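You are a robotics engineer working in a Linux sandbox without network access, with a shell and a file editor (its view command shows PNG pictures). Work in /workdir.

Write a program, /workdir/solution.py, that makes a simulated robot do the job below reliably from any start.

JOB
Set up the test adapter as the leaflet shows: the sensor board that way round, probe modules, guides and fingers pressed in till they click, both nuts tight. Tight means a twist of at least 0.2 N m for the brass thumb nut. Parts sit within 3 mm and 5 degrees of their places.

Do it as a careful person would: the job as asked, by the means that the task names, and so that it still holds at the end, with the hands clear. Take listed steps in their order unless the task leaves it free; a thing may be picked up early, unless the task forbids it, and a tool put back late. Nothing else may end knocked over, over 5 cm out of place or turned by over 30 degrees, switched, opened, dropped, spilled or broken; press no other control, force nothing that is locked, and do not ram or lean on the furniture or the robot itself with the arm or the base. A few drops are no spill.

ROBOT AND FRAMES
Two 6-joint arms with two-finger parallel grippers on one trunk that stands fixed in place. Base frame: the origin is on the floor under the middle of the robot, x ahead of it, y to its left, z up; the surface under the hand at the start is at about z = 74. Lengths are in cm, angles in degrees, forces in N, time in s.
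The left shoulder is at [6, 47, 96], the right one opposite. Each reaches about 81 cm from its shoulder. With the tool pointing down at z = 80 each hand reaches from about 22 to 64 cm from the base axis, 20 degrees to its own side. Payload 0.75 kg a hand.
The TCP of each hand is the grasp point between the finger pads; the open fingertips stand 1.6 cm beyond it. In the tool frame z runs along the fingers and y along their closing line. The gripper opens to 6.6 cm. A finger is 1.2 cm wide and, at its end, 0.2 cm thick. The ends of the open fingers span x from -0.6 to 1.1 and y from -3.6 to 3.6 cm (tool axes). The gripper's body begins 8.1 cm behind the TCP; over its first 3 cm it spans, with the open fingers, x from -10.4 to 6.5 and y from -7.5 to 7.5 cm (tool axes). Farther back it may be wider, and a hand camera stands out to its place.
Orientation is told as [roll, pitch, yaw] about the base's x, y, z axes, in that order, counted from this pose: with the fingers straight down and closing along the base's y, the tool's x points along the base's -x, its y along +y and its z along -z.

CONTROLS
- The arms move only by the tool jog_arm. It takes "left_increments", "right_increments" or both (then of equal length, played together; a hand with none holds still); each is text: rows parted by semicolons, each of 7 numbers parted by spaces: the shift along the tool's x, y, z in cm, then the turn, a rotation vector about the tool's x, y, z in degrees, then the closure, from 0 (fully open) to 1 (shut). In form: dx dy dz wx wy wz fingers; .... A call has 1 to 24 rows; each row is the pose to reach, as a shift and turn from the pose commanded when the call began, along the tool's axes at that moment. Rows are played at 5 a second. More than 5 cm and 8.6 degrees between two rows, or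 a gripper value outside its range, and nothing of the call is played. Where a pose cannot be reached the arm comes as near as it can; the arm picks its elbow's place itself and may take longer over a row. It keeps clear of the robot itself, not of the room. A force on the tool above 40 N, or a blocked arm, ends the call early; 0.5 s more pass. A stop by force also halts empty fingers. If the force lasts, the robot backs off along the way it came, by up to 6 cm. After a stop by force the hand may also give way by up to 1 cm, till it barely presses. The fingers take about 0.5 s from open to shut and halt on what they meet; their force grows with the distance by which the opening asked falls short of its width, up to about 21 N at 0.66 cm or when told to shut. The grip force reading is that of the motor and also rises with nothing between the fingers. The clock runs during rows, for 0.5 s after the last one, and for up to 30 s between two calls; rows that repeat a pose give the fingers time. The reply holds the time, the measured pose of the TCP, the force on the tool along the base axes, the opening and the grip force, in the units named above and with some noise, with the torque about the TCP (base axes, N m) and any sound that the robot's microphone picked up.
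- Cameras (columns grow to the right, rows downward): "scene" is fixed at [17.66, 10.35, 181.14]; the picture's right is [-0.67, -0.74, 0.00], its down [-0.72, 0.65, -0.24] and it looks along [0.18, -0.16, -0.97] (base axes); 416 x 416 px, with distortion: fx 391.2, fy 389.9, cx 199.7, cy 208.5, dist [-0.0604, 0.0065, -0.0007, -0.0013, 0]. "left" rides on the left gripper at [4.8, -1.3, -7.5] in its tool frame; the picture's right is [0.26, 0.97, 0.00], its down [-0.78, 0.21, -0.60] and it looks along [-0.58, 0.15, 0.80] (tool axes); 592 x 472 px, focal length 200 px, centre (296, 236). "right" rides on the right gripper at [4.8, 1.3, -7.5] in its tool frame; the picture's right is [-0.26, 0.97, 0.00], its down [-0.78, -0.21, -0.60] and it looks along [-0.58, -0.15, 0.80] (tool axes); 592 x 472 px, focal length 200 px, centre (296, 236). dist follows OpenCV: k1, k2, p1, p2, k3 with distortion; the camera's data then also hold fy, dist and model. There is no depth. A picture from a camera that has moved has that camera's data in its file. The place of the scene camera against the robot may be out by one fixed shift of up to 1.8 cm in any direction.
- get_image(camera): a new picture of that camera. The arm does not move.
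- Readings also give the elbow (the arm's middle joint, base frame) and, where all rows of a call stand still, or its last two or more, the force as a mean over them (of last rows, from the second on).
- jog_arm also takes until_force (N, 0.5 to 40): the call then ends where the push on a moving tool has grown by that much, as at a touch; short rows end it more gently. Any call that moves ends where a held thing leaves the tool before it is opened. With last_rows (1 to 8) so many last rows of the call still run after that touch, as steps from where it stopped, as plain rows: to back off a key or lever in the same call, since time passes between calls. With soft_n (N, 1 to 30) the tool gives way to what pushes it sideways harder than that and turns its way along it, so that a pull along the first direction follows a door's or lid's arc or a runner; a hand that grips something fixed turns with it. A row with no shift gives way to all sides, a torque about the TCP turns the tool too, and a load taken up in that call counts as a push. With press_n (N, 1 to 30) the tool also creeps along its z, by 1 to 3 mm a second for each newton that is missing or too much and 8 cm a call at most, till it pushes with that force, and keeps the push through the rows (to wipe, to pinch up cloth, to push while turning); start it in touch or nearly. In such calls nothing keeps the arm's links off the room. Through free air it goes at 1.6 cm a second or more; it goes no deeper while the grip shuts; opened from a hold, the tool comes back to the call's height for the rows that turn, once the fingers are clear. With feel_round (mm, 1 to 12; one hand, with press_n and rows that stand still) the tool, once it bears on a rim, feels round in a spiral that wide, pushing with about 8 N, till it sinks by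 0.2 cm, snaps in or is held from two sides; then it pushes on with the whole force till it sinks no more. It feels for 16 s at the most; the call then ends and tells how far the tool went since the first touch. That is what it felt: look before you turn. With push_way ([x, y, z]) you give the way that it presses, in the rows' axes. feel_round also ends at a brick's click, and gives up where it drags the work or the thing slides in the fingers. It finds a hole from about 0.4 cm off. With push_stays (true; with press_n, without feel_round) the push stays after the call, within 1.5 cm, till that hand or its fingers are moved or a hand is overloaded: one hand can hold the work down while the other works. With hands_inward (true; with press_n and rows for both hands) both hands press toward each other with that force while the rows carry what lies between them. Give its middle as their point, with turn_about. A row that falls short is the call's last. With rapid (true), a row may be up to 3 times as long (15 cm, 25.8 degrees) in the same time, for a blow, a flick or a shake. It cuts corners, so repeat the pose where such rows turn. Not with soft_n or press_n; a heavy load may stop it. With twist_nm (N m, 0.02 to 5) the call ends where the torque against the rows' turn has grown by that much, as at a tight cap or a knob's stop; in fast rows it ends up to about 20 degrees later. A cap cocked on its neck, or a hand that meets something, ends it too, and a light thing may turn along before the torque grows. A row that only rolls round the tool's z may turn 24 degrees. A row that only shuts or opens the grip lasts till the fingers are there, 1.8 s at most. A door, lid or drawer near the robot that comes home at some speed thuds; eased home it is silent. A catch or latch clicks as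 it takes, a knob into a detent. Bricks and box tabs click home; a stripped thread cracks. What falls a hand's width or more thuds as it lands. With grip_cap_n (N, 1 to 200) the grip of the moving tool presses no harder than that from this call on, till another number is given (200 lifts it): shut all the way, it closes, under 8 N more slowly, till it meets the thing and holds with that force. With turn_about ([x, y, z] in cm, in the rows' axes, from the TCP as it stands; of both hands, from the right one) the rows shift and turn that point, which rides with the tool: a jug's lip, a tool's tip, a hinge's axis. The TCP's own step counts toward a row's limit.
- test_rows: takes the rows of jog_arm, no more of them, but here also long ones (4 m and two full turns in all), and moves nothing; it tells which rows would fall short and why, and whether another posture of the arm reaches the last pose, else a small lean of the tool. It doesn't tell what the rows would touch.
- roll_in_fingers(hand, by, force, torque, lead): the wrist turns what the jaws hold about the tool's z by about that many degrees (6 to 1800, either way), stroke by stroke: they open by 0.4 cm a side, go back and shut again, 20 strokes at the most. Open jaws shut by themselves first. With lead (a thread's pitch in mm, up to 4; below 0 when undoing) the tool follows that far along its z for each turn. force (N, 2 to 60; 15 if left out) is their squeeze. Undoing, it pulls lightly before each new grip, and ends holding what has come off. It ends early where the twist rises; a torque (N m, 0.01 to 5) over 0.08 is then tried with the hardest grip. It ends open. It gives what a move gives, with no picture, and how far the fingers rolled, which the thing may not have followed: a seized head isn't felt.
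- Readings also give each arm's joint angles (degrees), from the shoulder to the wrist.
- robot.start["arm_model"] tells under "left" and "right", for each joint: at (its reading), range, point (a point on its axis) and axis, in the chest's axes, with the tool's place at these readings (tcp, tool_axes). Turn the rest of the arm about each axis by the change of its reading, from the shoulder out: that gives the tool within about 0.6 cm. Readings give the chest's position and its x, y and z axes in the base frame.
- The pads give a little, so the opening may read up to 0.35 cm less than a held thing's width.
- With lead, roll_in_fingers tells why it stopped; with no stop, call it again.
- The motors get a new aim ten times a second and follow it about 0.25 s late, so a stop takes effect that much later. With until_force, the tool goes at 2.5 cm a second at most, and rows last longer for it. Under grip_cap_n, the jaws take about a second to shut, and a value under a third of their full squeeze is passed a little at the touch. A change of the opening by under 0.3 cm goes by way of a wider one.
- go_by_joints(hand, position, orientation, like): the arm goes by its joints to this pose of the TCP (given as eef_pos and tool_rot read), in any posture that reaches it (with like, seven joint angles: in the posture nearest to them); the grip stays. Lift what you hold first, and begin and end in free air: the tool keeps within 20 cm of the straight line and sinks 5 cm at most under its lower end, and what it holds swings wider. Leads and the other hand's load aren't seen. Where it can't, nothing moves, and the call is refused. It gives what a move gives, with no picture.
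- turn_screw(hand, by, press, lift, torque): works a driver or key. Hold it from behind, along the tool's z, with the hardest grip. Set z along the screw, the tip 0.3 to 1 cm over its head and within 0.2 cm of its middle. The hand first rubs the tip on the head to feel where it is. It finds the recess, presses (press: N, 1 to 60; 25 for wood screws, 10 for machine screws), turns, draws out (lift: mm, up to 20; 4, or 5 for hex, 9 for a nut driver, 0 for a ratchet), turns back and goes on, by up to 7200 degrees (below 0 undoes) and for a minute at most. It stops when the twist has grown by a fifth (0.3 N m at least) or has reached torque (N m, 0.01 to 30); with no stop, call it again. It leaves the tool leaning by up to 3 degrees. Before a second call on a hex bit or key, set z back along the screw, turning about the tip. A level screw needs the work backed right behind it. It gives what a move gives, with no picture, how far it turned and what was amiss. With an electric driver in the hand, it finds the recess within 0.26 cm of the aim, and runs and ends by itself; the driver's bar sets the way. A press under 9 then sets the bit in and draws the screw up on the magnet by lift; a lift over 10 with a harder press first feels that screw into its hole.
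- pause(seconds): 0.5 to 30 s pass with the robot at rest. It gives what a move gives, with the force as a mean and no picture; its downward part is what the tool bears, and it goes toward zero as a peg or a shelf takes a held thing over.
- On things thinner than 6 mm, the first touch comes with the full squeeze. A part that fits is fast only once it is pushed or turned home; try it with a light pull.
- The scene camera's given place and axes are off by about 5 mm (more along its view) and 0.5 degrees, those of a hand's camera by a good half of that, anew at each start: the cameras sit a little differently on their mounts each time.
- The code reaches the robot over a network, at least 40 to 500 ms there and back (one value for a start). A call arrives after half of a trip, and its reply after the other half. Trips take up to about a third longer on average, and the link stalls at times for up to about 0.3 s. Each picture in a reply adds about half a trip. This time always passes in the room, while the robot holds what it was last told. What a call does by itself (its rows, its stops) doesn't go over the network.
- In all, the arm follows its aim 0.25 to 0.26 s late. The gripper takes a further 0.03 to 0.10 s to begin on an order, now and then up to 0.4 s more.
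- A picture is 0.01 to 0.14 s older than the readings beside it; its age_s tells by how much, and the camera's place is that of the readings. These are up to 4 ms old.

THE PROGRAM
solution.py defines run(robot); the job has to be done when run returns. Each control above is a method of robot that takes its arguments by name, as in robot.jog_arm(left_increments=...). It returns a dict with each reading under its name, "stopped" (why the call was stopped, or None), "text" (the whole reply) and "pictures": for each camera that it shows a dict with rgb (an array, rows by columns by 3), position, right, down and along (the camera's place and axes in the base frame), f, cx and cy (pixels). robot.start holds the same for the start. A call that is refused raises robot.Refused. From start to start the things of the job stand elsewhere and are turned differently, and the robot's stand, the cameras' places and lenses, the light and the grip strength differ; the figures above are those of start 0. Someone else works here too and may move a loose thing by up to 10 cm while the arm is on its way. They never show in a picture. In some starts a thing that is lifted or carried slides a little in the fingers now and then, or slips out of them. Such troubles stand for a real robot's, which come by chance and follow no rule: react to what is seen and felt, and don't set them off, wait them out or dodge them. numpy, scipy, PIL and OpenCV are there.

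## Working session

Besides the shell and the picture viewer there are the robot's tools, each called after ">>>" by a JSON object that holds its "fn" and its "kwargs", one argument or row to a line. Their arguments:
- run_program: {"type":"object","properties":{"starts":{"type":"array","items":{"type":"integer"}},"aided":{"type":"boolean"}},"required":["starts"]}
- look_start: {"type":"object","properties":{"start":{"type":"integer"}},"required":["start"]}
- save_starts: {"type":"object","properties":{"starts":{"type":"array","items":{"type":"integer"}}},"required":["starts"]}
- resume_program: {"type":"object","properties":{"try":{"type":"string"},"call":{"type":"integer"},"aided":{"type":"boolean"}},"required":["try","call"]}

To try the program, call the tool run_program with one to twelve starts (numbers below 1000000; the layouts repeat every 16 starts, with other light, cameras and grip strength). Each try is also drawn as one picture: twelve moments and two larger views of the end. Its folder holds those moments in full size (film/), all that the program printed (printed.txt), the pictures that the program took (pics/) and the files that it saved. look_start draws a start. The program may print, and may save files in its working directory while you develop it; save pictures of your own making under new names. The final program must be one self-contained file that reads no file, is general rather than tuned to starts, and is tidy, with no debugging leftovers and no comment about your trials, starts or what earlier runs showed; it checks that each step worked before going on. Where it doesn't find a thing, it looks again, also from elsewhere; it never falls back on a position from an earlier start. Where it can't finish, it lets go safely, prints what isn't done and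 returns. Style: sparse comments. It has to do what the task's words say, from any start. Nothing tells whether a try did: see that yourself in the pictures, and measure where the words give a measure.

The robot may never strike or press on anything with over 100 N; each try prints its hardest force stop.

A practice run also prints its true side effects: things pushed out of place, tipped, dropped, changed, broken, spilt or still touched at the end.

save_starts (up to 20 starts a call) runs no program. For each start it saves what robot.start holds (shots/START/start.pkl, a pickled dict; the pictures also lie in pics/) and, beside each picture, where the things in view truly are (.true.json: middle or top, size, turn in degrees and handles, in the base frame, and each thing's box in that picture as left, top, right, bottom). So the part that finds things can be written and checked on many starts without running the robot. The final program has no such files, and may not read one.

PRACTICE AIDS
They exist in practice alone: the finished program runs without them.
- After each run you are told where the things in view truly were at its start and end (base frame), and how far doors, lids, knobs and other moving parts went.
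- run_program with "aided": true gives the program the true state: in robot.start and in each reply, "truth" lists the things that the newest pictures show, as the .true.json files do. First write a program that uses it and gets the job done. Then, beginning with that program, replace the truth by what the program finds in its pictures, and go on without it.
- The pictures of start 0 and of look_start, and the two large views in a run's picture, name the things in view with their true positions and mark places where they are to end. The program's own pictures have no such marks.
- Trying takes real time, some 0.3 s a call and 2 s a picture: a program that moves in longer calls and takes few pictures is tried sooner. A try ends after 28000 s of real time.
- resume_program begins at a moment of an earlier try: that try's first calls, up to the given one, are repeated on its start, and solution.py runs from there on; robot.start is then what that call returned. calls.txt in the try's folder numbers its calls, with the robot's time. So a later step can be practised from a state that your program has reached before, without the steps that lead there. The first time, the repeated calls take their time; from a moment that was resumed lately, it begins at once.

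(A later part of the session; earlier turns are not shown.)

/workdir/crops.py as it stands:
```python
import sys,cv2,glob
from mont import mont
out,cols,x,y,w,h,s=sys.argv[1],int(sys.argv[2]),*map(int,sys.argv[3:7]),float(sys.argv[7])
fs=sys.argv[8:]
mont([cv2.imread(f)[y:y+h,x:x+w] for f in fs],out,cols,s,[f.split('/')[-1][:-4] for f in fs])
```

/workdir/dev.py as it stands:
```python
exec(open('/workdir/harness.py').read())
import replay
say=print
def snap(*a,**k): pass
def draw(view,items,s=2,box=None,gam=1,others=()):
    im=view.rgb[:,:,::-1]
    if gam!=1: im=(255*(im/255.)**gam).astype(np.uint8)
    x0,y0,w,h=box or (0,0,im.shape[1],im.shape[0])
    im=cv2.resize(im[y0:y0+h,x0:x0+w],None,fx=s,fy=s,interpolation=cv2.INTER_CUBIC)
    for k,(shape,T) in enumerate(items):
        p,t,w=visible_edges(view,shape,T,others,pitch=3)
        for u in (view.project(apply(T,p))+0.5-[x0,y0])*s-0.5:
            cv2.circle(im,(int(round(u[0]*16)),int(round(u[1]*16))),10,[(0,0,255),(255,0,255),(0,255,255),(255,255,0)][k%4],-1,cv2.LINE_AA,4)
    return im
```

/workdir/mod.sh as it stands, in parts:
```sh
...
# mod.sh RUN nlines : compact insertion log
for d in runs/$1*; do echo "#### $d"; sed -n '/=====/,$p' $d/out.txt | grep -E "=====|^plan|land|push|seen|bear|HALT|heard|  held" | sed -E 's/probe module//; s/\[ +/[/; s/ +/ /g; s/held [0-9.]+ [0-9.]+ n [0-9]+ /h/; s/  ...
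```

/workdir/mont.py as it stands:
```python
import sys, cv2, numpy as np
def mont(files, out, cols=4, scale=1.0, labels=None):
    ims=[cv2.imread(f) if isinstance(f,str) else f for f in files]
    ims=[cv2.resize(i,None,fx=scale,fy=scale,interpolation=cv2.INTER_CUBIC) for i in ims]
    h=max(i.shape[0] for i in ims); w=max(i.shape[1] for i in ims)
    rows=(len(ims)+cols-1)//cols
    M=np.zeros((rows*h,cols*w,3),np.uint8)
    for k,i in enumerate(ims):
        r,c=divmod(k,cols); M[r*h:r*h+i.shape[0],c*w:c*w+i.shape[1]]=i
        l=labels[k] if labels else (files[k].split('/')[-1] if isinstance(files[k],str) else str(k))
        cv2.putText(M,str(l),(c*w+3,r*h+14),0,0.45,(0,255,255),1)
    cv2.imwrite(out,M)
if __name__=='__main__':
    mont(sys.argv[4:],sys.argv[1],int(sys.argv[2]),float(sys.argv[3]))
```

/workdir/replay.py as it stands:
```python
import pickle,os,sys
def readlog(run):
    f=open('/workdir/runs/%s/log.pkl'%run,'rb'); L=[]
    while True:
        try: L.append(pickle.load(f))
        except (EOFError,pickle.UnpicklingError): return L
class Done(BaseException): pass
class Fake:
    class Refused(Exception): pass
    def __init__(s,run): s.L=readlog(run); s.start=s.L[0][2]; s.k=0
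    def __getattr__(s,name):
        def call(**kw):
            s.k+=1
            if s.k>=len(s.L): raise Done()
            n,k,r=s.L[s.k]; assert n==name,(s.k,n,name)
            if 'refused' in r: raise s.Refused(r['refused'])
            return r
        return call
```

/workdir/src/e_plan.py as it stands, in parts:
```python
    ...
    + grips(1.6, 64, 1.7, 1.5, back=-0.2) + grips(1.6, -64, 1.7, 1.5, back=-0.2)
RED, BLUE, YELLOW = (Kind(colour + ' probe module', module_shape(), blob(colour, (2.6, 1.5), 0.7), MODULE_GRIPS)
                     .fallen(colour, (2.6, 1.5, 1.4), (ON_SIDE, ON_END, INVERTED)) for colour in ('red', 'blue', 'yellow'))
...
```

```bash
cd /workdir; for d in runs/039*; do echo "#### $d"; sed -n '/=====/,$p' $d/out.txt | grep -E "=====|^plan|land|push|seen|bear|HALT|heard|exam" | sed -E 's/probe module//; s/\[ +/[/; s/ +/ /g; s/ #[0-9]+//; s/<< [0-9]+ jog_arm None heard://; s/(bear [0-9]+ -?[0-9]+ \[[^]]*\]).*/\1/; s/(land [^]]*\]).*/\1/; s/=====.*attempt (.) call (.*)/\n==\1 \2/; s/plan [a-z]+ direct//; s/examine.*tint [0-9.]+/EX/; s/(push [^]]*\]).*/\1/' | tr '\n' ';' | sed 's/;;/\n/g; s/push/p/g; s/bear/b/g; s/0\././g'; echo; done
```

```text
#### runs/039_start1
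;==0 41; 4.44 ('right', 64, 47);land (0, 0) [.04 .12 .01]; p 4 0 [.01 .13 -.15]; p 7 0 [. .1 -.19]; p 6 4 [.04 .07 -.22]; p 6 -4 [.02 .03 -.24]; seen [.05 .13 -.23] lean 1.2; b 4 0 [.02 -.03 .01]; b 7 0 [.04 -.02 -.02]; b 10 0 [.02 -.05 -.18];  snap; b 13 0 [-.05 -.12 -.46];EX [-. .02 -. .63 -.58 1.13] ['snap']
==0 75; 3.73 ('right', 64, 43);land (0, 0) [.09 .19 .06]; p 4 0 [.06 .17 -.09]; p 7 0 [.02 .18 -.19]; p 6 4 [. .15 -.25]; seen [-. .16 -.28] lean .2; b 4 0 [.03 .02 -.05]; b 7 0 [-. .02 -.06]; b 10 0 [-.02 -.01 -.11];  snap; b 13 0 [-.05 -.16 -.44];EX [-.02 .03 -.01 -.18 -.55 .73] ['snap']
==0 101; 2.74 ('right', 0, 39);land (0, 0) [.11 . -.04]; p 4 0 [.1 -.01 -.13]; p 7 0 [.09 .01 -.28]; seen [.07 -.02 -.27] lean .4; b 4 0 [.01 .03 -.05]; b 7 0 [-. .02 -.08];  snap; b 10 0 [-.05 -.01 -.39];EX [-.01 -.05 -.03 .98 -.77 -.82] ['snap']
==0 134; 2.11 ('right', 0, 35);land (0, 0) [.2 -.11 .03]; p 4 0 [.15 -.06 -.1 ]; p 7 0 [.12 -.06 -.15]; p 6 4 [.11 -.03 -.23]; seen [.24 -.03 -.24] lean 3.1; b 4 0 [-.02 .02 -.04]; b 7 0 [-.02 .03 -.12];  snap; b 10 0 [-.09 .01 -.46];EX [-. -.03 -. .99 -.34 -.24] ['snap']
==0 165; 1.80 ('right', 0, 27);land (0, 0) [.12 -.03 .08]; p 4 0 [.13 . -.07]; p 7 0 [.1 -. -.09]; p 6 4 [.09 .02 -.11]; p 6 -4 [. . -.2]; p 8 0 [-.01 . -.23]; seen [.02 -.02 -.24] lean .1; b 4 0 [.01 .01 -.14]; b 7 0 [-. -.03 -.18];  snap; b 10 0 [-.02 -.01 -.41];EX [-.01 -.06 -.01 1.53 -1.18 -1. ] ['snap']
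==0 200; 1.63 ('right', 0, 23);land (0, 0) [.11 . .01]; p 4 0 [.09 . -.15]; p 7 0 [.05 .01 -.29]; seen [.1 .01 -.26] lean 1.9; b 4 0 [.03 .02 -.04];  snap; b 7 0 [.01 .02 -.25];EX [-.03 -.01 -.08 .32 -1.34 -.19] ['snap'];
#### runs/039_start4
;==0 68; 4.13 ('right', 64, 47);land (0, 0) [.05 .15 .06]; p 4 0 [.03 .16 -.14]; p 7 0 [.04 .16 -.14]; p 6 4 [.09 .17 -.16]; p 6 -4 [.03 .01 -.29]; seen [.06 .13 -.32] lean 2.0; b 4 0 [.03 -.08 -.02]; b 7 0 [.08 -.07 -.06]; b 10 0 [.02 -.09 -.21];  snap; b 13 0 [-.01 -.15 -.32];EX [. . -.03 .91 .11 .97] ['snap']
==0 100; 3.61 ('right', 64, 43);land (0, 0) [.12 .13 .02]; p 4 0 [.05 .11 -.16]; p 7 0 [.03 .1 -.26]; seen [.01 .13 -.32] lean .5; b 4 0 [.06 . . ]; b 7 0 [.06 . -.05];  snap; b 10 0 [.02 -.06 -.37];EX [-.03 .03 -.03 -.39 -.47 .54] ['snap']
==0 126; 2.99 ('right', 0, 43);land (0, 0) [.18 -.05 .02]; p 4 0 [.14 -.03 -.12]; p 7 0 [.08 -.03 -.28]; seen [.15 -.02 -.26] lean 2.1; b 4 0 [. -.03 -.02]; b 7 0 [-.01 . -.07];  snap; b 10 0 [-.04 -.03 -.37];EX [.01 . .02 .48 -.3 -.17] ['snap']
==0 151; 2.25 ('right', 0, 35);land (0, 0) [.09 -.01 .02]; p 4 0 [.08 -.01 -.14]; p 7 0 [.07 -.01 -.27]; seen [.08 -.01 -.26] lean .7; b 4 0 [.04 -.02 -.03]; b 7 0 [.03 -.01 -.08];  snap; b 10 0 [.02 -.03 -.35];EX [.01 -. -.01 .43 -.06 -.15] ['snap']
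==0 175; 1.97 ('right', 0, 27);land (0, 0) [.11 -.01 -.05]; p 4 0 [.09 -.01 -.09]; p 7 0 [.05 -.04 -.21]; p 6 4 [.05 -.03 -.21]; p 6 -4 [-.01 -.08 -.3 ]; seen [.15 -.07 -.37] lean 3.5; b 4 0 [.01 -.01 -.01]; b 7 0 [.01 .02 -.17];  snap; b 10 0 [.01 -. -.33];EX [. -.01 -.04 .63 -.24 -.29] ['snap']
==0 203; 1.79 ('right', 0, 23);land (0, 0) [.09 -.04 -.02]; p 4 0 [.12 -.04 -.13]; p 7 0 [-. -.03 -.27]; seen [.09 -.02 -.29] lean 2.2; b 4 0 [.03 -.04 .01]; b 7 0 [.02 -.03 -.12];  snap; b 10 0 [-.01 -.02 -.34];EX [-.01 -.02 -.03 -.26 -.38 -.21] ['snap'];
#### runs/039_start6
;==0 30; 4.51 ('right', 64, 43);land (0, 0) [.09 .06 -.1 ]; p 4 0 [.04 .05 -.24]; seen [.05 .16 -.15] lean 2.1; b 4 0 [-. .02 -.05]; b 7 0 [-.05 -.04 -.17]; b 10 0 [-.05 -.03 -.24];  snap; b 13 0 [-.1 -.07 -.51];EX [-.03 .02 .01 .45 -.58 .75] ['snap']
==0 64; 3.75 ('right', 0, 47);land (0, 0) [.2 .01 .05]; p 4 0 [.21 -. -.06]; p 7 0 [.17 -.01 -.08]; p 6 4 [.14 .06 -.14]; p 6 -4 [.02 -.02 -.23]; seen [.03 . -.21] lean .9; b 4 0 [.04 -.03 -.04]; b 7 0 [.04 -.04 -.04];  snap; b 10 0 [. -.08 -.42];EX [. -.01 .01 .31 .02 .4 ] ['snap']
==0 94; 3.10 ('right', 0, 47);land (0, 0) [.16 .01 .05]; p 4 0 [.14 .02 -.16]; p 7 0 [.11 .01 -.27]; seen [.06 .01 -.27] lean .2; b 4 0 [.04 .01 -.06]; b 7 0 [.04 .01 -.06];  snap; b 10 0 [.02 -.02 -.35];EX [.01 . .01 .59 -.58 -.41] ['snap']
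==0 124; 3.20 ('right', 0, 47);land (0, 0) [.12 -.01 .03]; p 4 0 [.08 -. -.1 ]; p 7 0 [.05 -. -.18]; p 6 4 [.06 .01 -.22]; seen [.03 .01 -.21] lean .5; b 4 0 [.04 -.01 -.03]; b 7 0 [.04 -.03 -.05]; b 10 0 [.02 -.03 -.1 ];  snap; b 13 0 [.01 -.08 -.42];EX [.01 -.01 .01 1.06 -.5 -.61] ['snap']
==0 153; 2.57 ('right', 0, 27);land (0, 0) [-.34 -.47 .05]; p 4 0 [-.28 -.46 .03]; p 7 0 [-.27 -.49 .05]; p 6 4 [-.25 -.42 .01]; p 6 -4 [-.42 -.54 -.02]; p 8 0 [-.42 -.52 -.04]; seen [-.51 -.51 -.01] lean 1.3;land (0, 0) [.19 -.01 .21]; p 4 0 [.01 -.1 -.32]; seen [-. -.02 -.34] lean .6; b 4 0 [.01 -. -.17];  snap; b 7 0 [-.02 -.04 -.33];EX [-. -.05 -.01 .79 -.5 .14] ['snap']
==0 196; 1.56 ('right', 0, 23);land (0, 0) [.17 -.02 .03]; p 4 0 [.14 -.02 -.11]; p 7 0 [.09 -.03 -.27]; seen [.06 -.02 -.24] lean .1; b 4 0 [-. -.01 -. ]; b 7 0 [.02 .02 -.1 ]; b 10 0 [.02 .01 -.1 ];  snap; b 13 0 [-.04 -.02 -.39];EX [-. -.03 -.03 .43 -.5 -. ] ['snap'];
#### runs/039_start9
;==0 32; 4.27 ('right', 64, 47);land (0, 0) [.03 .01 -.06]; p 4 0 [.03 -.05 -.21]; p 7 0 [.02 -.06 -.26]; seen [.07 .1 -.25] lean 2.5; b 4 0 [. -. -.03]; b 7 0 [-.02 -.02 -.15]; b 10 0 [-.03 -.06 -.22]; b 13 0 [-.08 -.18 -.33];  snap; b 13 5 [-.06 -.18 -.43];EX [.01 -.01 -.06 1.33 .47 .43] ['snap']
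==0 65; 3.64 ('right', 64, 43);land (0, 0) [.04 .08 .02]; p 4 0 [-.02 .08 -.13]; p 7 0 [-. .09 -.23]; seen [.02 .13 -.22] lean 1.5; b 4 0 [-.01 .01 -.01]; b 7 0 [-. .01 -.04]; b 10 0 [-.04 -.04 -.18]; b 13 0 [-.1 -.07 -.28];  snap; b 13 5 [-.03 -.04 -.55];EX [. .02 -.02 .14 -.4 1.92] ['snap']
==0 95; 2.65 ('right', 0, 39);land (0, 0) [.21 -.02 .24]; p 4 0 [.17 -.03 .15]; p 7 0 [.16 -.02 .12]; p 6 4 [.24 .1 .14]; p 6 -4 [.12 .01 .09]; p 8 0 [-.03 -.04 .04]; seen [.26 . .08] lean 5.7;land (0, 0) [.7 .35 1.59]; p 4 0 [.35 .26 .81]; p 7 0 [.48 .33 1.61]; p 6 4 [.79 .64 2.43]; p 6 -4 [.17 .02 .92]; p 8 0 [.22 .17 .92]; seen [.13 .11 .9 ] lean .8;land (-.12, 0) [.71 .46 2.26]; p 4 0 [.37 .21 1.39]; p 7 0 [.23 .15 1.3 ]; p 6 4 [.26 .18 .99]; p 6 -4 [-.07 -.16 .71]; p 8 0 [.14 .12 1.1 ]; seen [.19 .07 1.01] lean 1.3;HALT the right arm was stopped on its way
==1 156; 2.48 ('right', 0, 39);land (0, 0) [.14 -.06 .08]; p 4 0 [.19 -. .03]; p 7 0 [.17 .01 .03]; p 6 4 [.26 .07 .07]; p 6 -4 [.13 -.02 .04];  snap; p 8 0 [-.1 .12 -.54]; seen [-.15 .14 -.55] lean .8;EX [-.01 -.01 -.03 .33 -.82 -.91] ['snap']
==0 208; 2.17 ('right', 0, 35);land (0, 0) [.18 .01 .15]; p 4 0 [.23 .01 .13]; p 7 0 [.2 .02 .12]; p 6 4 [.21 .03 .13]; p 6 -4 [.17 . .11]; p 8 0 [.12 -.03 .09]; seen [.29 . .11] lean 3.6;land (0, 0) [.13 .07 .05]; p 4 0 [.1 .1 .02]; p 7 0 [.05 .1 -.2 ]; p 6 4 [.1 .13 -.24]; seen [.07 .14 -.24] lean .8; b 4 0 [. -.01 -.02];  snap; b 7 0 [-.02 -.01 -.2 ]; << 254 jog_arm stopped in row 5 (right hand): the force on the tool passed its limit at 40 N (the readings are from after the stop); the commanded pose is now the measured one heard: pop | stopped in row 5 (right hand): the force on the tool passed its limit at 40 N (the readings are from after the stop); the commanded pose is now the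 measured one;EX [.07 -.08 .21 -.41 .92 .19] ['snap', 'pop'];HALT the yellow is not on its seat
==1 257; 1.56 ('right', 0, 35);HALT the grip on the yellow went wrong
==2 277; 1.59 ('right', 0, 35);HALT the grip on the yellow went wrong;
```

```bash
cd /workdir; sed -n '/CHECKPOINT s1 /,$p' runs/039_start9/out.txt | grep -v "  base\|cand\|push" | cut -c1-200 | head -75; echo; sed -n '/CHECKPOINT s3 /,/CHECKPOINT s4/p' runs/039_start6/out.txt | grep "hover\|land\|go"
```

```text
CHECKPOINT s1 call 95 t 169.7
cpu 11 wall 108
===== yellow probe module [0.   0.95 0.  ] attempt 0 call 95
plan yellow probe module direct 2.65 ('right', 0, 39)
go right [ 47.18 -24.08  82.84] floor 81.0 least 1.00 wanted 0.90 33
sight yellow probe module share 0.86 n 158 tint 1.00 [-0.11  0.07 -0.05  0.1   0.09  0.62] #26
   hover [-0.08  0.21  1.83] slant 0.13 3.6
   hover [0.01 0.18 1.8 ] slant 0.13 2.6
grip 0.45 of 0.60 [0.08 0.07 0.17] [ 0.05  0.03  0.12  0.17 -0.01  0.2 ]
  held 0.73 0.74 n 33 [ 0.06 -0.01  0.08  0.03 -0.32 -0.05] 0.45 #27
go right [58.46 -4.28 82.58] floor 81.0 least 0.66 wanted 0.56 15
  held 0.82 0.82 n 36 [ 0.06 -0.02  0.08  0.05 -0.32 -0.04] 0.45 #28
   hover [-0.15  0.01  0.2 ] slant 0.06 3.5
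   hover [ 0.03 -0.08  0.4 ] slant 0.06 3.0
   hover [-0.14  0.05  0.17] slant 0.06 1.3
   hover [-0.01 -0.13  0.49] slant 0.06 2.7
land (0, 0) [ 0.21 -0.02  0.24] 3.4 [-0.04 -0.3  -0.02]
  held 0.79 0.83 n 30 [ 0.05  0.    0.1  -0.   -5.96  0.01] 0.46 #29
   seen [0.26 0.   0.08] lean 5.7
   hover [0.28 0.18 1.  ] slant -0.11 1.6
   hover [0.49 0.51 1.75] slant -0.11 3.6
   hover [0.05 0.2  0.81] slant -0.11 2.0
   hover [0.02 0.12 0.65] slant -0.11 2.1
land (0, 0) [0.7  0.35 1.59] 5.9 [ 1.13 -1.44 -0.02]
  held 0.70 0.73 n 30 [ 0.06 -0.01  0.08  0.01 -6.   -0.01] 0.45 #30
   seen [0.13 0.11 0.9 ] lean 0.8
   hover [0.15 0.2  1.01] slant -0.11 3.2
   hover [0.4  0.45 1.74] slant -0.11 6.3
   hover [-0.13  0.07  0.11] slant -0.11 0.6
   hover [0.12 0.06 0.94] slant -0.11 3.5
land (-0.12, 0) [0.71 0.46 2.26] 8.4 [ 1.54 -1.72 -0.13]
  held 0.77 0.79 n 33 [ 0.06 -0.    0.09  0.01 -6.69  0.  ] 0.46 #31
   seen [0.19 0.07 1.01] lean 1.3
   << 156 jog_arm stopped in row 10 (right hand): the force on the tool passed its limit at 40 N (the readings are from after the stop); the commanded pose is now the measured one stopped in row 10 (r
HALT the right arm was stopped on its way
===== yellow probe module [0.   0.95 0.  ] attempt 1 call 156
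  held 0.81 0.82 n 35 [ 0.02 -0.    0.07  0.01 -4.68  0.  ] 0.46 #32
go right [46.36 -5.   80.86] floor 81.0 least 2.70 wanted 1.00 16
  held 0.84 0.85 n 37 [ 0.01 -0.01  0.07  0.01 -4.04 -0.  ] 0.45 #33
   hover [ 0.   -0.03  0.68] slant 0.12 2.3
put [-0.1  -0.05 -0.17 -0.19  0.18 -0.46] [0.5, 0.4, 4.7]
go right [45.52 -8.03 88.01] floor 81.0 least 1.00 wanted 0.90 21
#34
go right [46.77 -6.99 84.01] floor 0.0 least 1.00 wanted 0.90 4
#35
plan yellow probe module direct 2.48 ('right', 0, 39)
go right [46.49 -5.06 82.26] floor 81.0 least 1.00 wanted 0.90 24
sight yellow probe module share 0.84 n 29 tint 1.00 [-0.06  0.13  0.01 -0.   -0.   -0.37] #36
   hover [ 0.11 -0.17  1.72] slant 0.13 3.3
   hover [0.03 0.   1.94] slant 0.13 2.4
grip 0.45 of 0.60 [ 0.08 -0.09 -0.21] [ 0.09 -0.05 -0.18 -0.15 -0.17  0.17]
  held 0.87 0.91 n 38 [-0.09 -0.01 -0.25  0.01 -0.41 -0.02] 0.45 #37
go right [58.63 -4.21 82.22] floor 81.0 least 0.66 wanted 0.56 12
  held 0.80 0.80 n 35 [-0.09 -0.02 -0.25  0.03  0.01 -0.03] 0.45 #38
   hover [-0.14  0.05  0.32] slant 0.07 2.5
   hover [-0.15 -0.08  0.55] slant 0.07 2.4
   hover [-0.03 -0.12  0.44] slant 0.07 1.8
   hover [-0.07 -0.04  0.48] slant 0.07 1.9
land (0, 0) [ 0.14 -0.06  0.08] 3.2 [-0.03 -0.19 -0.  ]
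   << 201 jog_arm None heard: snap
  held 0.84 0.84 n 28 [-0.1  -0.   -0.25 -0.01  0.77 -0.01] 0.45 #39
   seen [-0.15  0.14 -0.55] lean 0.8
   << 205 jog_arm stopped in row 6 (right hand): the held thing left the tool; the commanded pose is now the measured one stopped in row 6 (right hand): the held thing left the tool; the commanded pos
examine ['0.79', '0.75', '0.51', '0.61', '0.40', '0.33', '0.51', '0.84'] 15 tint 1.00 [-0.01 -0.01 -0.03  0.33 -0.82 -0.91] ['snap'] #40
CHECKPOINT s2 call 208 t 345.6
cpu 20 wall 245
===== yellow probe module [ 0.   -0.95  0.  ] attempt 0 call 208
plan yellow probe module direct 2.17 ('right', 0, 35)
go right [ 44.46 -27.93  82.79] floor 81.0 least 1.00 wanted 0.90 15
sight yellow probe module share 0.84 n 162 tint 1.00 [-0.01  0.05  0.03  0.03  0.    0.13] #41
   hover [0.15 0.18 2.09] slant 0.12 3.0
   hover [0.2  0.15 1.93] slant 0.12 3.2
   hover [0.14 0.07 1.91] slant 0.12 2.5
grip 0.47 of 0.60 [ 0.14  0.04 -0.09] [ 0.17 -0.02 -0.11  0.13 -0.32  0.02]
  held 0.71 0.70 n 30 [ 0.03 -0.02 -0.21  0.03  0.07 -0.06] 0.47 #42

go right [ 45.25 -26.56  82.75] floor 81.0 least 1.00 wanted 0.90 14
   hover [-0.06 -0.08  1.87] slant 0.08 3.0
go right [58.25 -6.77 82.45] floor 81.0 least 0.65 wanted 0.55 20
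   hover [-0.37 -0.26  0.59] slant -0.08 1.4
   hover [-0.52 -0.34  0.42] slant -0.08 2.4
   hover [-0.35 -0.51  0.42] slant -0.08 0.8
   hover [-0.53 -0.5   0.06] slant -0.08 3.6
land (0, 0) [-0.34 -0.47  0.05] 4.4 [-0.76 -0.18  0.46]
   hover [ 0.11 -0.21  0.18] slant -0.18 2.6
   hover [ 0.18 -0.21  0.26] slant -0.18 2.0
   hover [-0.05 -0.18  0.28] slant -0.18 2.4
   hover [-0.01 -0.06  0.18] slant -0.18 1.6
land (0, 0) [ 0.19 -0.01  0.21] 2.5 [ 0.04 -0.29  0.14]
```

```bash
cd /workdir; cat aims.py t27.py
```

```text
exec(open('dev.py').read())
def aims(run):
    L=replay.readlog(run); out=[]; cmd={}; 
    class A: pass
    for n,(name,kw,r) in enumerate(L):
        for side in('left','right'):
            if side+'_eef_pos' not in r: continue
            a=A(); a.side=side; Arm.fuse(a,np.delete(r[side+'_joint angles'],2).astype(float),pose_read(r,side)); q=a.q
            if name=='go_by_joints' and kw['hand']==side:
                cmd[side]=frame(kw['position'],Rotation.from_euler('xyz',kw['orientation'],degrees=True).as_matrix()@DOWN)
                out.append((n,side,'gbj',q,joints_for(side,cmd[side],q)[None],r))
            elif name=='jog_arm' and side+'_increments' in kw and side in cmd:
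                R=np.array([[float(v) for v in x.split()] for x in kw[side+'_increments'].split(';')])
                Q=[];near=q
                for row in R[::-1]:
                    near=joints_for(side,nudge(cmd[side],row[:6]),near); Q.append(near)
                cmd[side]=nudge(cmd[side],R[-1,:6])
                out.append((n,side,'stop' if r['stopped'] else 'jog',q,np.array(Q[::-1]),{k:v for k,v in r.items() if k!='pictures'}))
                if r['stopped'] or 'out of reach' in r['text']: del cmd[side]
    return out
if __name__=='__main__':
    for run in sys.argv[1:]:
        pickle.dump(aims(run),open('runs/%s/aims.pkl'%run,'wb'))
exec(open('dev.py').read())
class A: pass
D=pickle.load(open('runs/%s/aims.pkl'%sys.argv[1],'rb'))
last={}
for n,side,k,q,Q,r in D:
    a=A(); a.side=side; mid,half=Arm.band(a,q)
    if int(sys.argv[2])<=n<int(sys.argv[3]): print(n,side[0],len(Q),'q',q.round(1),'dq',(q-last.get(side,q))[[0,1,2,4]],'aim-q-mid',(Q[-1]-q-mid)[[0,1,2,4]],r[side+'_ft_force'], 'z %.2f'%forward(side,q)[2,3],r.get('heard') or '')
    last[side]=q
print(mid,half)
```

```bash
cd /workdir; python3 aims.py 039_start9 039_start6; python3 t27.py 039_start9 106 157 | cut -c1-190 | sed -E 's/ +/ /g'; python3 t27.py 039_start6 162 190 | cut -c1-190 | sed -E 's/ +/ /g'
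```

```text
106 r 6 q [ 43.5 31.9 100.4 -46.3 50.4 114.1] dq [-0.06 -4.45 -0.36 2.78] aim-q-mid [-0.02 -0.93 -0.08 0.22] [0.9, 0.4, -6.0] z 81.69 
108 r 16 q [ 46.3 62.6 39.5 -29.2 54.2 63. ] dq [ 2.78 30.74 -60.93 3.87] aim-q-mid [-0.09 0.65 0.02 -0.09] [-11.9, -12.3, 1.1] z 81.92 
110 r 5 q [ 46.5 63.3 37.7 -28.9 55. 62.5] dq [ 0.17 0.71 -1.79 0.71] aim-q-mid [ 0.18 1.07 -0.73 0.34] [-11.1, -12.6, 1.0] z 82.14 
111 r 7 q [ 46.3 64.8 38.3 -29.7 53.6 63.7] dq [-0.19 1.5 0.55 -1.36] aim-q-mid [-0.14 0.56 0.66 -0.5 ] [-3.2, -4.4, 3.5] z 80.28 
112 r 5 q [ 46.6 63.8 36.8 -28.9 55.6 62.2] dq [ 0.31 -1.05 -1.46 2.03] aim-q-mid [ 0.06 -1.35 0.18 -0.33] [4.7, 5.4, -6.0] z 82.14 
113 r 7 q [ 46.1 64.6 38.4 -29.8 53.4 63.6] dq [-0.48 0.83 1.59 -2.26] aim-q-mid [ 0.01 0.64 0.63 -0.37] [-2.9, -3.4, 3.0] z 80.48 
114 r 5 q [ 46.6 63.9 37. -29.2 55.5 62.7] dq [ 0.47 -0.75 -1.43 2.14] aim-q-mid [ 0.08 -1.44 0.03 -0.21] [1.7, 1.8, -5.8] z 81.98 
115 r 7 q [ 46.3 64.8 38.5 -29.8 53.3 63.5] dq [-0.3 0.89 1.54 -2.24] aim-q-mid [-0.11 0.41 0.57 -0.26] [6.3, 6.5, 1.3] z 80.25 
116 r 5 q [ 46.5 63.1 37.7 -29.1 54.8 62.6] dq [ 0.22 -1.71 -0.79 1.59] aim-q-mid [ 0.15 -0.62 -0.73 0.45] [8.2, 6.8, -5.7] z 82.51 
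117 r 9 q [ 46.2 64.5 38.7 -30.3 53.5 64. ] dq [-0.25 1.41 0.94 -1.37] aim-q-mid [-0.1 0.57 0.42 -0.44] [-6.3, -5.9, 2.7] z 80.55 
118 r 3 q [ 46.2 64.6 39. -30.6 52.8 64.5] dq [-0. 0.15 0.3 -0.72] aim-q-mid [-0.1 0.84 0.43 -0.31] [0.9, 0.4, 3.4] z 80.30 
119 r 2 q [ 46.3 64.5 39.5 -31.1 52.4 65. ] dq [ 0.07 -0.14 0.54 -0.33] aim-q-mid [-0.06 1.33 -0.08 0.4 ] [-7.9, -8.3, 5.9] z 80.21 
120 r 2 q [ 46.2 64.7 38.9 -30.3 52.8 64.3] dq [-0.13 0.22 -0.6 0.36] aim-q-mid [0.07 1.57 0.81 0.17] [-8.7, -9.4, 9.1] z 80.20 
121 r 2 q [ 46.3 64.9 38.5 -30.7 52.7 64.6] dq [ 0.11 0.25 -0.35 -0.05] aim-q-mid [-0.03 1. 0.79 -0.41] [-4.2, -1.5, 9.6] z 80.21 
122 r 2 q [ 46.3 64.6 39.3 -30.8 52.5 64.8] dq [ 0.03 -0.36 0.77 -0.21] aim-q-mid [-0.08 1.7 0.58 0.96] [8.9, 10.2, 8.4] z 80.16 
123 r 2 q [ 46.4 64.5 39.5 -30.6 52.8 64.8] dq [ 0.04 -0.1 0.17 0.25] aim-q-mid [-0.11 1.92 0.33 0.21] [2.3, 3.2, 8.7] z 80.11 
125 r 5 q [ 45.4 65.2 31. -21.6 61.1 55.4] dq [-0.96 0.77 -8.5 8.32] aim-q-mid [-0.22 1.53 -1.73 0.84] [-13.0, -11.8, 0.9] z 82.69 
126 r 8 q [ 44.9 67.9 28.8 -22.1 60.2 55.8] dq [-0.46 2.63 -2.21 -0.93] aim-q-mid [-0.07 1.1 -0.86 0.44] [-11.7, -11.4, 1.6] z 81.21 
127 r 5 q [ 45.2 65.6 31.3 -21.5 61.2 55.3] dq [ 0.28 -2.27 2.52 0.99] aim-q-mid [ 0.17 -0.45 -1.16 0.77] [15.3, 14.6, -3.8] z 82.04 
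128 r 6 q [ 44.9 68.3 26.6 -21.4 61.4 55.4] dq [-0.32 2.66 -4.73 0.22] aim-q-mid [-0.02 0.85 1.21 -0.64] [-14.6, -15.2, 3.6] z 81.97 
129 r 5 q [ 45.2 66.6 29. -21.4 62.7 54.8] dq [ 0.3 -1.66 2.42 1.29] aim-q-mid [ 0.19 -1.46 1.15 -0.74] [15.6, 15.9, -3.2] z 82.17 
130 r 7 q [ 45. 68.4 27.9 -21.7 61. 55.5] dq [-0.17 1.78 -1.08 -1.68] aim-q-mid [-0.12 0.76 0.01 -0.39] [-12.1, -12.2, 2.0] z 81.02 
131 r 5 q [ 45.2 66.3 29.8 -21.3 61.7 55.1] dq [ 0.2 -2.1 1.93 0.74] aim-q-mid [ 0.16 -1.13 0.3 0.2 ] [14.3, 14.7, -4.0] z 82.10 
132 r 7 q [ 45.1 68.4 28.3 -22.1 60.8 55.7] dq [-0.13 2.09 -1.55 -0.94] aim-q-mid [-0.22 0.76 -0.23 -0.2 ] [-11.7, -11.8, 2.1] z 80.85 
133 r 3 q [ 44.9 68.3 27.1 -22.2 60.5 55.8] dq [-0.2 -0.09 -1.18 -0.32] aim-q-mid [-0.03 2. 0.09 -0.14] [-21.5, -21.4, 5.9] z 81.79 
134 r 2 q [ 44.9 68.6 27.6 -21.7 60.4 55.5] dq [-0. 0.31 0.51 -0.05] aim-q-mid [-0.01 1.07 0.02 0.18] [1.5, 1.5, 3.1] z 81.03 
135 r 2 q [ 44.9 68.4 26.5 -21.5 61.4 55.6] dq [-0.02 -0.17 -1.11 0.96] aim-q-mid [ 0.02 1.69 1.42 -0.63] [-7.0, -7.3, 7.0] z 81.83 
136 r 2 q [ 44.9 68.1 25.9 -21.6 61.2 55.9] dq [ 0.02 -0.3 -0.61 -0.22] aim-q-mid [ 0. 1.69 1.69 -1.07] [-23.7, -23.9, 8.1] z 82.64 
137 r 2 q [ 44.9 68.5 27.3 -21.4 61.6 55.5] dq [-0.03 0.41 1.42 0.38] aim-q-mid [ 0.02 1.59 0.76 -0.22] [-6.9, -5.9, 5.9] z 81.13 
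138 r 2 q [ 44.9 68.6 27.3 -21.3 61.2 55.6] dq [ 0. 0.04 -0.03 -0.36] aim-q-mid [ 0.02 1.69 0.74 -0.38] [-5.5, -5.3, 6.9] z 81.14 
140 r 5 q [ 45.3 66.1 30.3 -21.5 61.6 55.4] dq [ 0.47 -2.51 3.01 0.38] aim-q-mid [ 0.05 -0.83 -0.42 0.57] [13.8, 13.8, -4.1] z 82.10 
141 r 7 q [ 44.9 67.9 28.4 -21.5 60.7 55.5] dq [-0.43 1.87 -1.9 -0.9 ] aim-q-mid [-0.08 1.3 -0.62 0.21] [2.3, 2.8, 3.2] z 81.26 
142 r 5 q [ 45.2 66.3 29.9 -21.1 61.8 55. ] dq [ 0.31 -1.62 1.51 1.12] aim-q-mid [ 0.17 -1.07 -0.02 0.34] [14.8, 15.4, -4.3] z 82.00 
143 r 6 q [ 45. 68.3 26.5 -21.7 61.8 55.3] dq [-0.17 1.96 -3.39 -0.02] aim-q-mid [-0.19 1.11 1.12 -0.75] [-18.4, -19.4, 6.3] z 81.98 
144 r 5 q [ 45.3 66.4 29.8 -21.3 62.2 55. ] dq [ 0.25 -1.9 3.26 0.39] aim-q-mid [ 0.1 -1.13 0.1 -0.02] [15.4, 15.5, -4.1] z 81.99 
145 r 6 q [ 45.1 68.7 28.5 -21.9 60.5 55.8] dq [-0.22 2.33 -1.29 -1.68] aim-q-mid [-0.25 0.75 -0.7 0.4 ] [5.6, 5.5, 0.6] z 80.35 
146 r 5 q [ 45.3 66.4 29.7 -21.2 62.2 55. ] dq [ 0.22 -2.32 1.2 1.7 ] aim-q-mid [ 0.1 -1.14 0.2 -0.04] [8.7, 6.8, -4.2] z 82.03 
147 r 6 q [ 45. 68.5 27.4 -21.7 61.6 55.4] dq [-0.32 2.09 -2.27 -0.58] aim-q-mid [-0.18 0.88 0.23 -0.58] [-8.2, -7.7, 3.5] z 81.18 
148 r 5 q [ 44.9 68.3 25.8 -21.9 61.3 55.6] dq [-0.03 -0.17 -1.59 -0.3 ] aim-q-mid [-0.17 2.67 0.58 -0.61] [-13.2, -13.3, 8.4] z 82.50 
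149 r 2 q [ 44.9 68.4 27. -21.7 61.1 55.7] dq [-0.03 0.08 1.17 -0.23] aim-q-mid [-0. 1.41 -0.64 0.37] [-9.4, -10.3, 2.3] z 81.63 
150 r 2 q [ 44.9 68.4 26.9 -21.5 61.5 55.8] dq [ 0.01 0.06 -0.1 0.42] aim-q-mid [-0.01 1.81 -0.24 0.1 ] [-8.7, -9.9, 5.1] z 81.55 
151 r 2 q [ 44.9 68.5 27.4 -21.6 60.8 56.2] dq [-0.02 0.06 0.52 -0.7 ] aim-q-mid [ 0.01 1.44 -1.1 0.13] [-0.8, -0.4, 2.5] z 81.24 
152 r 2 q [ 44.9 68.5 27.7 -21.5 61.7 55.9] dq [ 0.03 -0.02 0.3 0.9 ] aim-q-mid [-0.03 1.77 -0.92 0.45] [-17.2, -17.8, 3.8] z 80.95 
153 r 2 q [ 44.9 68.5 27. -21.4 61.5 55.9] dq [-0.01 0.06 -0.7 -0.19] aim-q-mid [-0.02 1.87 -0.26 0.13] [-2.5, -3.2, 4.8] z 81.35 
155 r 5 q [ 45.1 67.9 24.9 -19.9 64.4 53.4] dq [ 0.17 -0.68 -2.11 2.89] aim-q-mid [ 0.18 1.97 -1.35 0.78] [-16.1, -16.3, 3.5] z 83.03 
156 r 10 q [ 44.6 67.5 22.7 -20.1 64.8 53.2] dq [-0.45 -0.4 -2.18 0.38] aim-q-mid [ 0.03 5. -1.41 0.03] [-7.6, -6.7, 1.7] z 84.92 
[ 0. -0.11 -0.42 0.03 -0.01 0. ] [0.13 0.18 0.4 0.15 0.19 0.14]
163 r 21 q [ 44.2 62.1 37.2 -25.4 62.1 53.8] dq [ 13.43 42.86 -82.12 45.91] aim-q-mid [ 0.16 1.18 -1.16 0.58] [-12.7, -10.9, 0.8] z 82.70 
165 r 5 q [ 43.3 70.5 18.4 -18.1 76.2 46.6] dq [ -0.94 8.37 -18.81 14.09] aim-q-mid [-0.23 3.49 -5.96 3.04] [-6.9, -5.8, 0.6] z 82.70 
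166 r 5 q [ 42.8 71. 19.6 -18.2 74.2 47. ] dq [-0.46 0.53 1.25 -1.97] aim-q-mid [-0.07 4.17 -6.91 3.25] [-0.2, -1.4, 1.4] z 81.51 
167 r 5 q [ 43.1 71.2 18.5 -18.2 76.4 46.7] dq [ 0.32 0.19 -1.08 2.15] aim-q-mid [ 0.1 2.77 -5.99 2.86] [-3.3, -3.4, -1.9] z 81.77 
168 r 2 q [ 42.9 71.1 19.7 -18.2 74.4 46.8] dq [-0.29 -0.11 1.18 -1.93] aim-q-mid [-0.1 4.09 -6.86 3.03] [-10.1, -9.4, 2.4] z 81.34 
169 r 5 q [ 43.1 70.6 19.6 -18. 75.9 46.4] dq [ 0.21 -0.49 -0.14 1.44] aim-q-mid [ 0.18 3.37 -6.88 3.35] [-6.3, -6.2, -0.4] z 81.85 
170 r 3 q [ 43. 71.1 19.8 -19.1 74.3 47. ] dq [-0.12 0.52 0.23 -1.55] aim-q-mid [-0.21 4.07 -6.81 3.15] [-9.2, -9.3, 0.8] z 81.36 
171 r 5 q [ 43. 71.3 17.5 -17.9 77.1 46.1] dq [ 0.08 0.22 -2.3 2.77] aim-q-mid [ 0.22 2.63 -4.67 2.14] [-6.4, -6.3, -0.2] z 82.15 
172 r 4 q [ 43. 70.5 21.7 -19. 73.2 46.8] dq [-0.01 -0.83 4.17 -3.92] aim-q-mid [-0.33 4.68 -8.54 4.31] [6.5, 7.3, 3.6] z 81.00 
173 r 1 q [ 43. 70.1 22.6 -19.1 72.4 47.1] dq [-0.01 -0.43 0.93 -0.76] aim-q-mid [-0.32 5.21 -9.37 4.88] [8.2, 9.1, 4.4] z 80.99 
174 r 2 q [ 43. 69.3 24.3 -19.4 71.2 47.5] dq [ 0.05 -0.77 1.68 -1.2 ] aim-q-mid [-0.09 2.81 -1.46 1.5 ] [9.9, 9.4, 12.1] z 80.97 
175 r 2 q [ 43.1 69.2 24.4 -19.5 71.2 47.4] dq [ 0.02 -0.07 0.11 -0.03] aim-q-mid [-0.11 3.3 -1.29 1.64] [-7.3, -7.0, 12.8] z 80.99 
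176 r 2 q [ 43.1 69.7 23.5 -19.5 71.5 47.2] dq [ 0.04 0.47 -0.87 0.38] aim-q-mid [-0.16 2.52 -0.76 0.55] [-4.5, -4.7, 11.5] z 80.96 
177 r 2 q [ 43.1 69.2 24.5 -19.5 71.4 47.3] dq [ 0. -0.49 0.98 -0.13] aim-q-mid [-0.16 3.35 -1.23 2.02] [9.1, 9.0, 13.3] z 80.92 
178 r 2 q [ 43.1 68.9 25.1 -19.5 71. 47.4] dq [ 0.01 -0.28 0.61 -0.43] aim-q-mid [-0.17 3.74 -1.91 1.85] [1.7, 0.5, 15.7] z 80.90 
180 r 6 q [ 43.5 67.7 22.6 -19.3 73.7 48.6] dq [ 0.37 -1.24 -2.49 2.71] aim-q-mid [ 0.1 -1.02 0.04 -0.02] [14.7, 13.1, -3.4] z 83.58 
181 r 10 q [ 43.2 70.1 22.7 -20.2 70.8 47.4] dq [-0.33 2.43 0.08 -2.87] aim-q-mid [-0.2 2.12 -3.2 1.38] [-1.4, -1.7, 2.6] z 81.11 
182 r 5 q [ 43.5 67.3 25. -19.4 73.1 48.9] dq [ 0.36 -2.81 2.28 2.27] aim-q-mid [ 0.08 -0.64 -0.74 0.57] [15.5, 14.8, -2.6] z 82.63 
183 r 6 q [ 43.1 70.6 21.6 -20. 71.4 47.5] dq [-0.45 3.26 -3.34 -1.67] aim-q-mid [-0.1 1.82 -2.18 0.93] [-2.2, -1.6, 2.0] z 81.18 
184 r 5 q [ 43.5 67.7 24.4 -19. 73.3 48.5] dq [ 0.39 -2.88 2.72 1.84] aim-q-mid [ 0.13 -1.01 -0.12 0.41] [8.3, 7.6, -4.6] z 82.53 
185 r 6 q [ 43.2 71.3 19.9 -19.8 72.9 47.5] dq [-0.28 3.65 -4.43 -0.33] aim-q-mid [-0.18 1.06 -0.47 -0.44] [-6.8, -6.3, 2.4] z 81.20 
186 r 5 q [ 43.4 68.2 23.3 -19. 73.1 48.2] dq [ 0.19 -3.17 3.36 0.18] aim-q-mid [ 0.22 -1.48 0.95 -0.43] [14.3, 13.8, -3.8] z 82.65 
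187 r 6 q [ 43.2 71.3 20.2 -19.7 72.4 47.7] dq [-0.2 3.15 -3.11 -0.72] aim-q-mid [-0.18 0.94 -0.58 -0.01] [-8.3, -6.8, 1.6] z 81.10 
188 r 2 q [ 43.2 71.3 20.3 -19.7 72. 47.7] dq [-0.01 -0.05 0.11 -0.35] aim-q-mid [-0.17 1.69 -1.55 0.5 ] [0.1, 0.9, 2.5] z 81.13 
189 r 2 q [ 43.3 69.7 24.5 -20.1 69.6 49. ] dq [ 0.09 -1.56 4.18 -2.48] aim-q-mid [-0.12 3.48 -3.85 2.93] [11.9, 10.7, 7.5] z 80.60 
[ 0. -0.12 -0.42 -0.02 -0.01 0. ] [0.13 0.18 0.4 0.15 0.19 0.14]
```

```bash
cd /workdir; sed -n '/CHECKPOINT s2 /,$p' runs/039_start9/out.txt | grep -v "  base\|cand" | cut -c1-150 | sed -n 8,62p;  python3 t27.py 039_start9 246 257 | cut -c1-190 | sed -E 's/ +/ /g'; python3 - <<'E'
import replay
L=replay.readlog('039_start9')
for n in range(249,257): print(n,L[n][0],L[n][2].get('right_width'),L[n][2].get('right_gripper_force'),L[n][2].get('right_eef_pos'),[r.split()[-1] for r in L[n][1].get('right_increments','').split(';') if r])
E
```

```text
   hover [0.2  0.15 1.93] slant 0.12 3.2
   hover [0.14 0.07 1.91] slant 0.12 2.5
grip 0.47 of 0.60 [ 0.14  0.04 -0.09] [ 0.17 -0.02 -0.11  0.13 -0.32  0.02]
  held 0.71 0.70 n 30 [ 0.03 -0.02 -0.21  0.03  0.07 -0.06] 0.47 #42
go right [58.73 -6.11 82.32] floor 81.0 least 0.66 wanted 0.56 17
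  held 0.76 0.76 n 32 [ 0.04 -0.02 -0.21  0.03 -0.07 -0.05] 0.47 #43
   hover [-0.04 -0.14  0.3 ] slant 0.05 1.6
   hover [ 0.03 -0.29  0.43] slant 0.05 2.4
   hover [-0.03  0.15  0.62] slant 0.05 2.0
   hover [-0.07 -0.02  0.56] slant 0.05 1.9
land (0, 0) [0.18 0.01 0.15] 4.1 [ 0.41 -0.21  0.07]
   push 4 0 [0.23 0.01 0.13] 9.4
   push 7 0 [0.2  0.02 0.12] 8.8
   push 6 4 [0.21 0.03 0.13] 8.3
   push 6 -4 [0.17 0.   0.11] 9.7
   push 8 0 [ 0.12 -0.03  0.09] 10.9
  held 0.83 0.84 n 31 [ 0.06 -0.01 -0.2  -0.01 -3.54 -0.02] 0.47 #44
   seen [0.29 0.   0.11] lean 3.6
   hover [-0.03  0.11  0.58] slant 0.04 2.9
   hover [ 0.02 -0.08  0.59] slant 0.04 3.2
   hover [-0.03 -0.    0.56] slant 0.04 2.3
land (0, 0) [0.13 0.07 0.05] 5.8 [-0.1  -0.16  0.26]
   push 4 0 [0.1  0.1  0.02] 8.9
   push 7 0 [ 0.05  0.1  -0.2 ] 10.0
   push 6 4 [ 0.1   0.13 -0.24] 11.1
  held 0.83 0.83 n 30 [ 0.06 -0.02 -0.2   0.01 -4.   -0.06] 0.47 #45
   seen [ 0.07  0.14 -0.24] lean 0.8
   bear 4 0 [ 0.   -0.01 -0.02] [-0.8, -0.3, 7.9]
   << 251 jog_arm None heard: snap
   bear 7 0 [-0.02 -0.01 -0.2 ] [1.0, 1.2, 10.3]
   << 254 jog_arm stopped in row 5 (right hand): the force on the tool passed its limit at 40 N (the readings are from after the stop); the commanded 
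examine ['0.51', '0.54', '0.49', '0.48', '0.33', '0.40', '0.39', '0.46'] 15 tint 0.00 [ 0.07 -0.08  0.21 -0.41  0.92  0.19] ['snap', 'pop'] #46
HALT the yellow probe module is not on its seat
===== yellow probe module [ 0.   -0.95  0.  ] attempt 1 call 257
go right [ 55.44 -10.3   88.72] floor 81.0 least 1.00 wanted 0.90 13
#47
go right [ 53.08 -12.85  86.42] floor 81.0 least 1.00 wanted 0.90 11
#48
plan yellow probe module direct 1.56 ('right', 0, 35)
go right [58.49 -8.   84.43] floor 81.0 least 1.00 wanted 0.90 8
sight yellow probe module share 0.49 n 16 tint 1.00 [ 0.64  0.85  0.   -0.   -0.    3.13] #49
go right [58.72 -6.98 84.44] floor 0.0 least 1.00 wanted 0.90 4
sight yellow probe module share 0.50 n 16 tint 0.88 [ 0.13  0.29  0.   -0.   -0.   12.43] #50
   hover [-0.19 -0.07  1.23] slant 0.06 2.1
   hover [-0.09  0.07  1.92] slant 0.06 2.6
grip 0.00 of 0.60 [0.09 0.02 0.01] [ 0.05  0.   -0.17  0.13 -0.09 -0.11]
HALT the grip on the yellow probe module went wrong
===== yellow probe module [ 0.   -0.95  0.  ] attempt 2 call 277
go right [ 55.42 -10.86  88.72] floor 81.0 least 0.48 wanted 0.21 11
#51
go right [ 53.07 -12.81  86.42] floor 0.0 least 1.00 wanted 0.90 10
#52
plan yellow probe module direct 1.59 ('right', 0, 35)
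go right [58.41 -7.23 84.45] floor 81.0 least 1.00 wanted 0.90 6
sight yellow probe module share 0.61 n 19 tint 0.96 [ 0.57  0.05  0.   -0.   -0.   -0.47] #53
246 r 2 q [ 43.4 64.7 36.7 -21.2 56.8 55.5] dq [ 0.1 -0. 0.11 -0.07] aim-q-mid [-0.06 1.65 0.21 0.26] [4.2, 5.2, 8.9] z 80.05 
247 r 2 q [ 43.4 65.2 36.1 -21. 57.3 55.4] dq [-0. 0.47 -0.64 0.44] aim-q-mid [-0.06 1.62 1.14 -0.05] [-8.4, -9.4, 10.0] z 79.83 
248 r 2 q [ 43.5 65.2 36.1 -21.2 57. 55.1] dq [ 0.05 0.05 0.06 -0.26] aim-q-mid [-0.11 1.25 0.7 -0.45] [6.0, 6.7, 11.1] z 79.79 
250 r 2 q [ 43.5 65.3 36.1 -21.2 57. 55.1] dq [ 0.01 0.03 -0.05 0.05] aim-q-mid [0.03 1.61 0.39 0.13] [-0.8, -0.3, 7.9] z 79.78 
251 r 2 q [ 43.5 65.4 36.2 -21.3 56.9 55.4] dq [ 0.03 0.13 0.1 -0.19] aim-q-mid [0.01 1.91 0.58 0.45] [1.0, 1.2, 10.3] z 79.59 snap
252 r 2 q [ 43.6 65.7 35.7 -21.6 57.2 55.3] dq [ 0.1 0.3 -0.47 0.34] aim-q-mid [-0.07 1.28 0.74 -0.17] [7.2, 7.7, 10.4] z 79.54 
253 r 3 q [ 43.6 66.2 36. -21.4 57.1 55.6] dq [-0.04 0.53 0.25 -0.12] aim-q-mid [-0.03 0.75 0.49 -0.06] [-5.7, -6.6, 4.9] z 78.75 
254 r 6 q [ 43.9 64.5 37.6 -21.3 57.9 56.6] dq [ 0.35 -1.71 1.66 0.82] aim-q-mid [ 0.51 -5.23 3.17 0.8 ] [-12.0, -10.8, 2.7] z 79.57 pop
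255 r 1 q [ 43.9 64.6 36.9 -21.1 58.5 56.3] dq [-0.05 0.07 -0.74 0.61] aim-q-mid [ 0.05 -0.07 0.74 -0.61] [-3.0, -2.6, -0.4] z 79.88 
256 r 5 q [ 44.2 60.3 40.7 -21.6 58.9 55.8] dq [ 0.31 -4.26 3.81 0.35] aim-q-mid [ 0.25 -1.06 0.1 -0.17] [16.0, 15.5, -3.3] z 82.35 
[ 0. -0.11 -0.42 0.03 -0.01 0. ] [0.13 0.18 0.4 0.15 0.19 0.14]
249 get_image None None None []
250 jog_arm 0.47 33.5 [58.58, -5.48, 79.78] ['1.0000', '1.0000']
251 jog_arm 0.47 32.9 [58.56, -5.47, 79.59] ['1.0000', '1.0000']
252 jog_arm 0.47 33.2 [58.56, -5.45, 79.54] ['1.0000', '1.0000']
253 jog_arm 1.42 15.8 [58.39, -5.59, 78.75] ['0.8333', '0.8333', '0.8333']
254 jog_arm 1.42 15.6 [57.81, -5.61, 79.57] ['0.8333', '0.8333', '0.8333', '0.8333', '0.8333', '0.8333']
255 go_by_joints 1.42 16.6 [57.91, -5.59, 79.88] []
256 jog_arm 1.42 15.8 [57.38, -5.81, 82.35] ['0.8333', '0.8333', '0.8333', '0.8333', '0.8333']
```

```bash
cd /workdir; ls runs/039_start9/s | sed -n 42,54p; python3 crops.py v/a.png 3 470 230 260 240 1.8 runs/039_start9/s/04[2-7]*.jpg
```

```text
041_sight.jpg
042_held.jpg
043_held.jpg
044_held.jpg
045_held.jpg
046_examine.jpg
047_spot.jpg
048_spot.jpg
049_sight.jpg
050_sight.jpg
051_spot.jpg
052_spot.jpg
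053_sight.jpg
```

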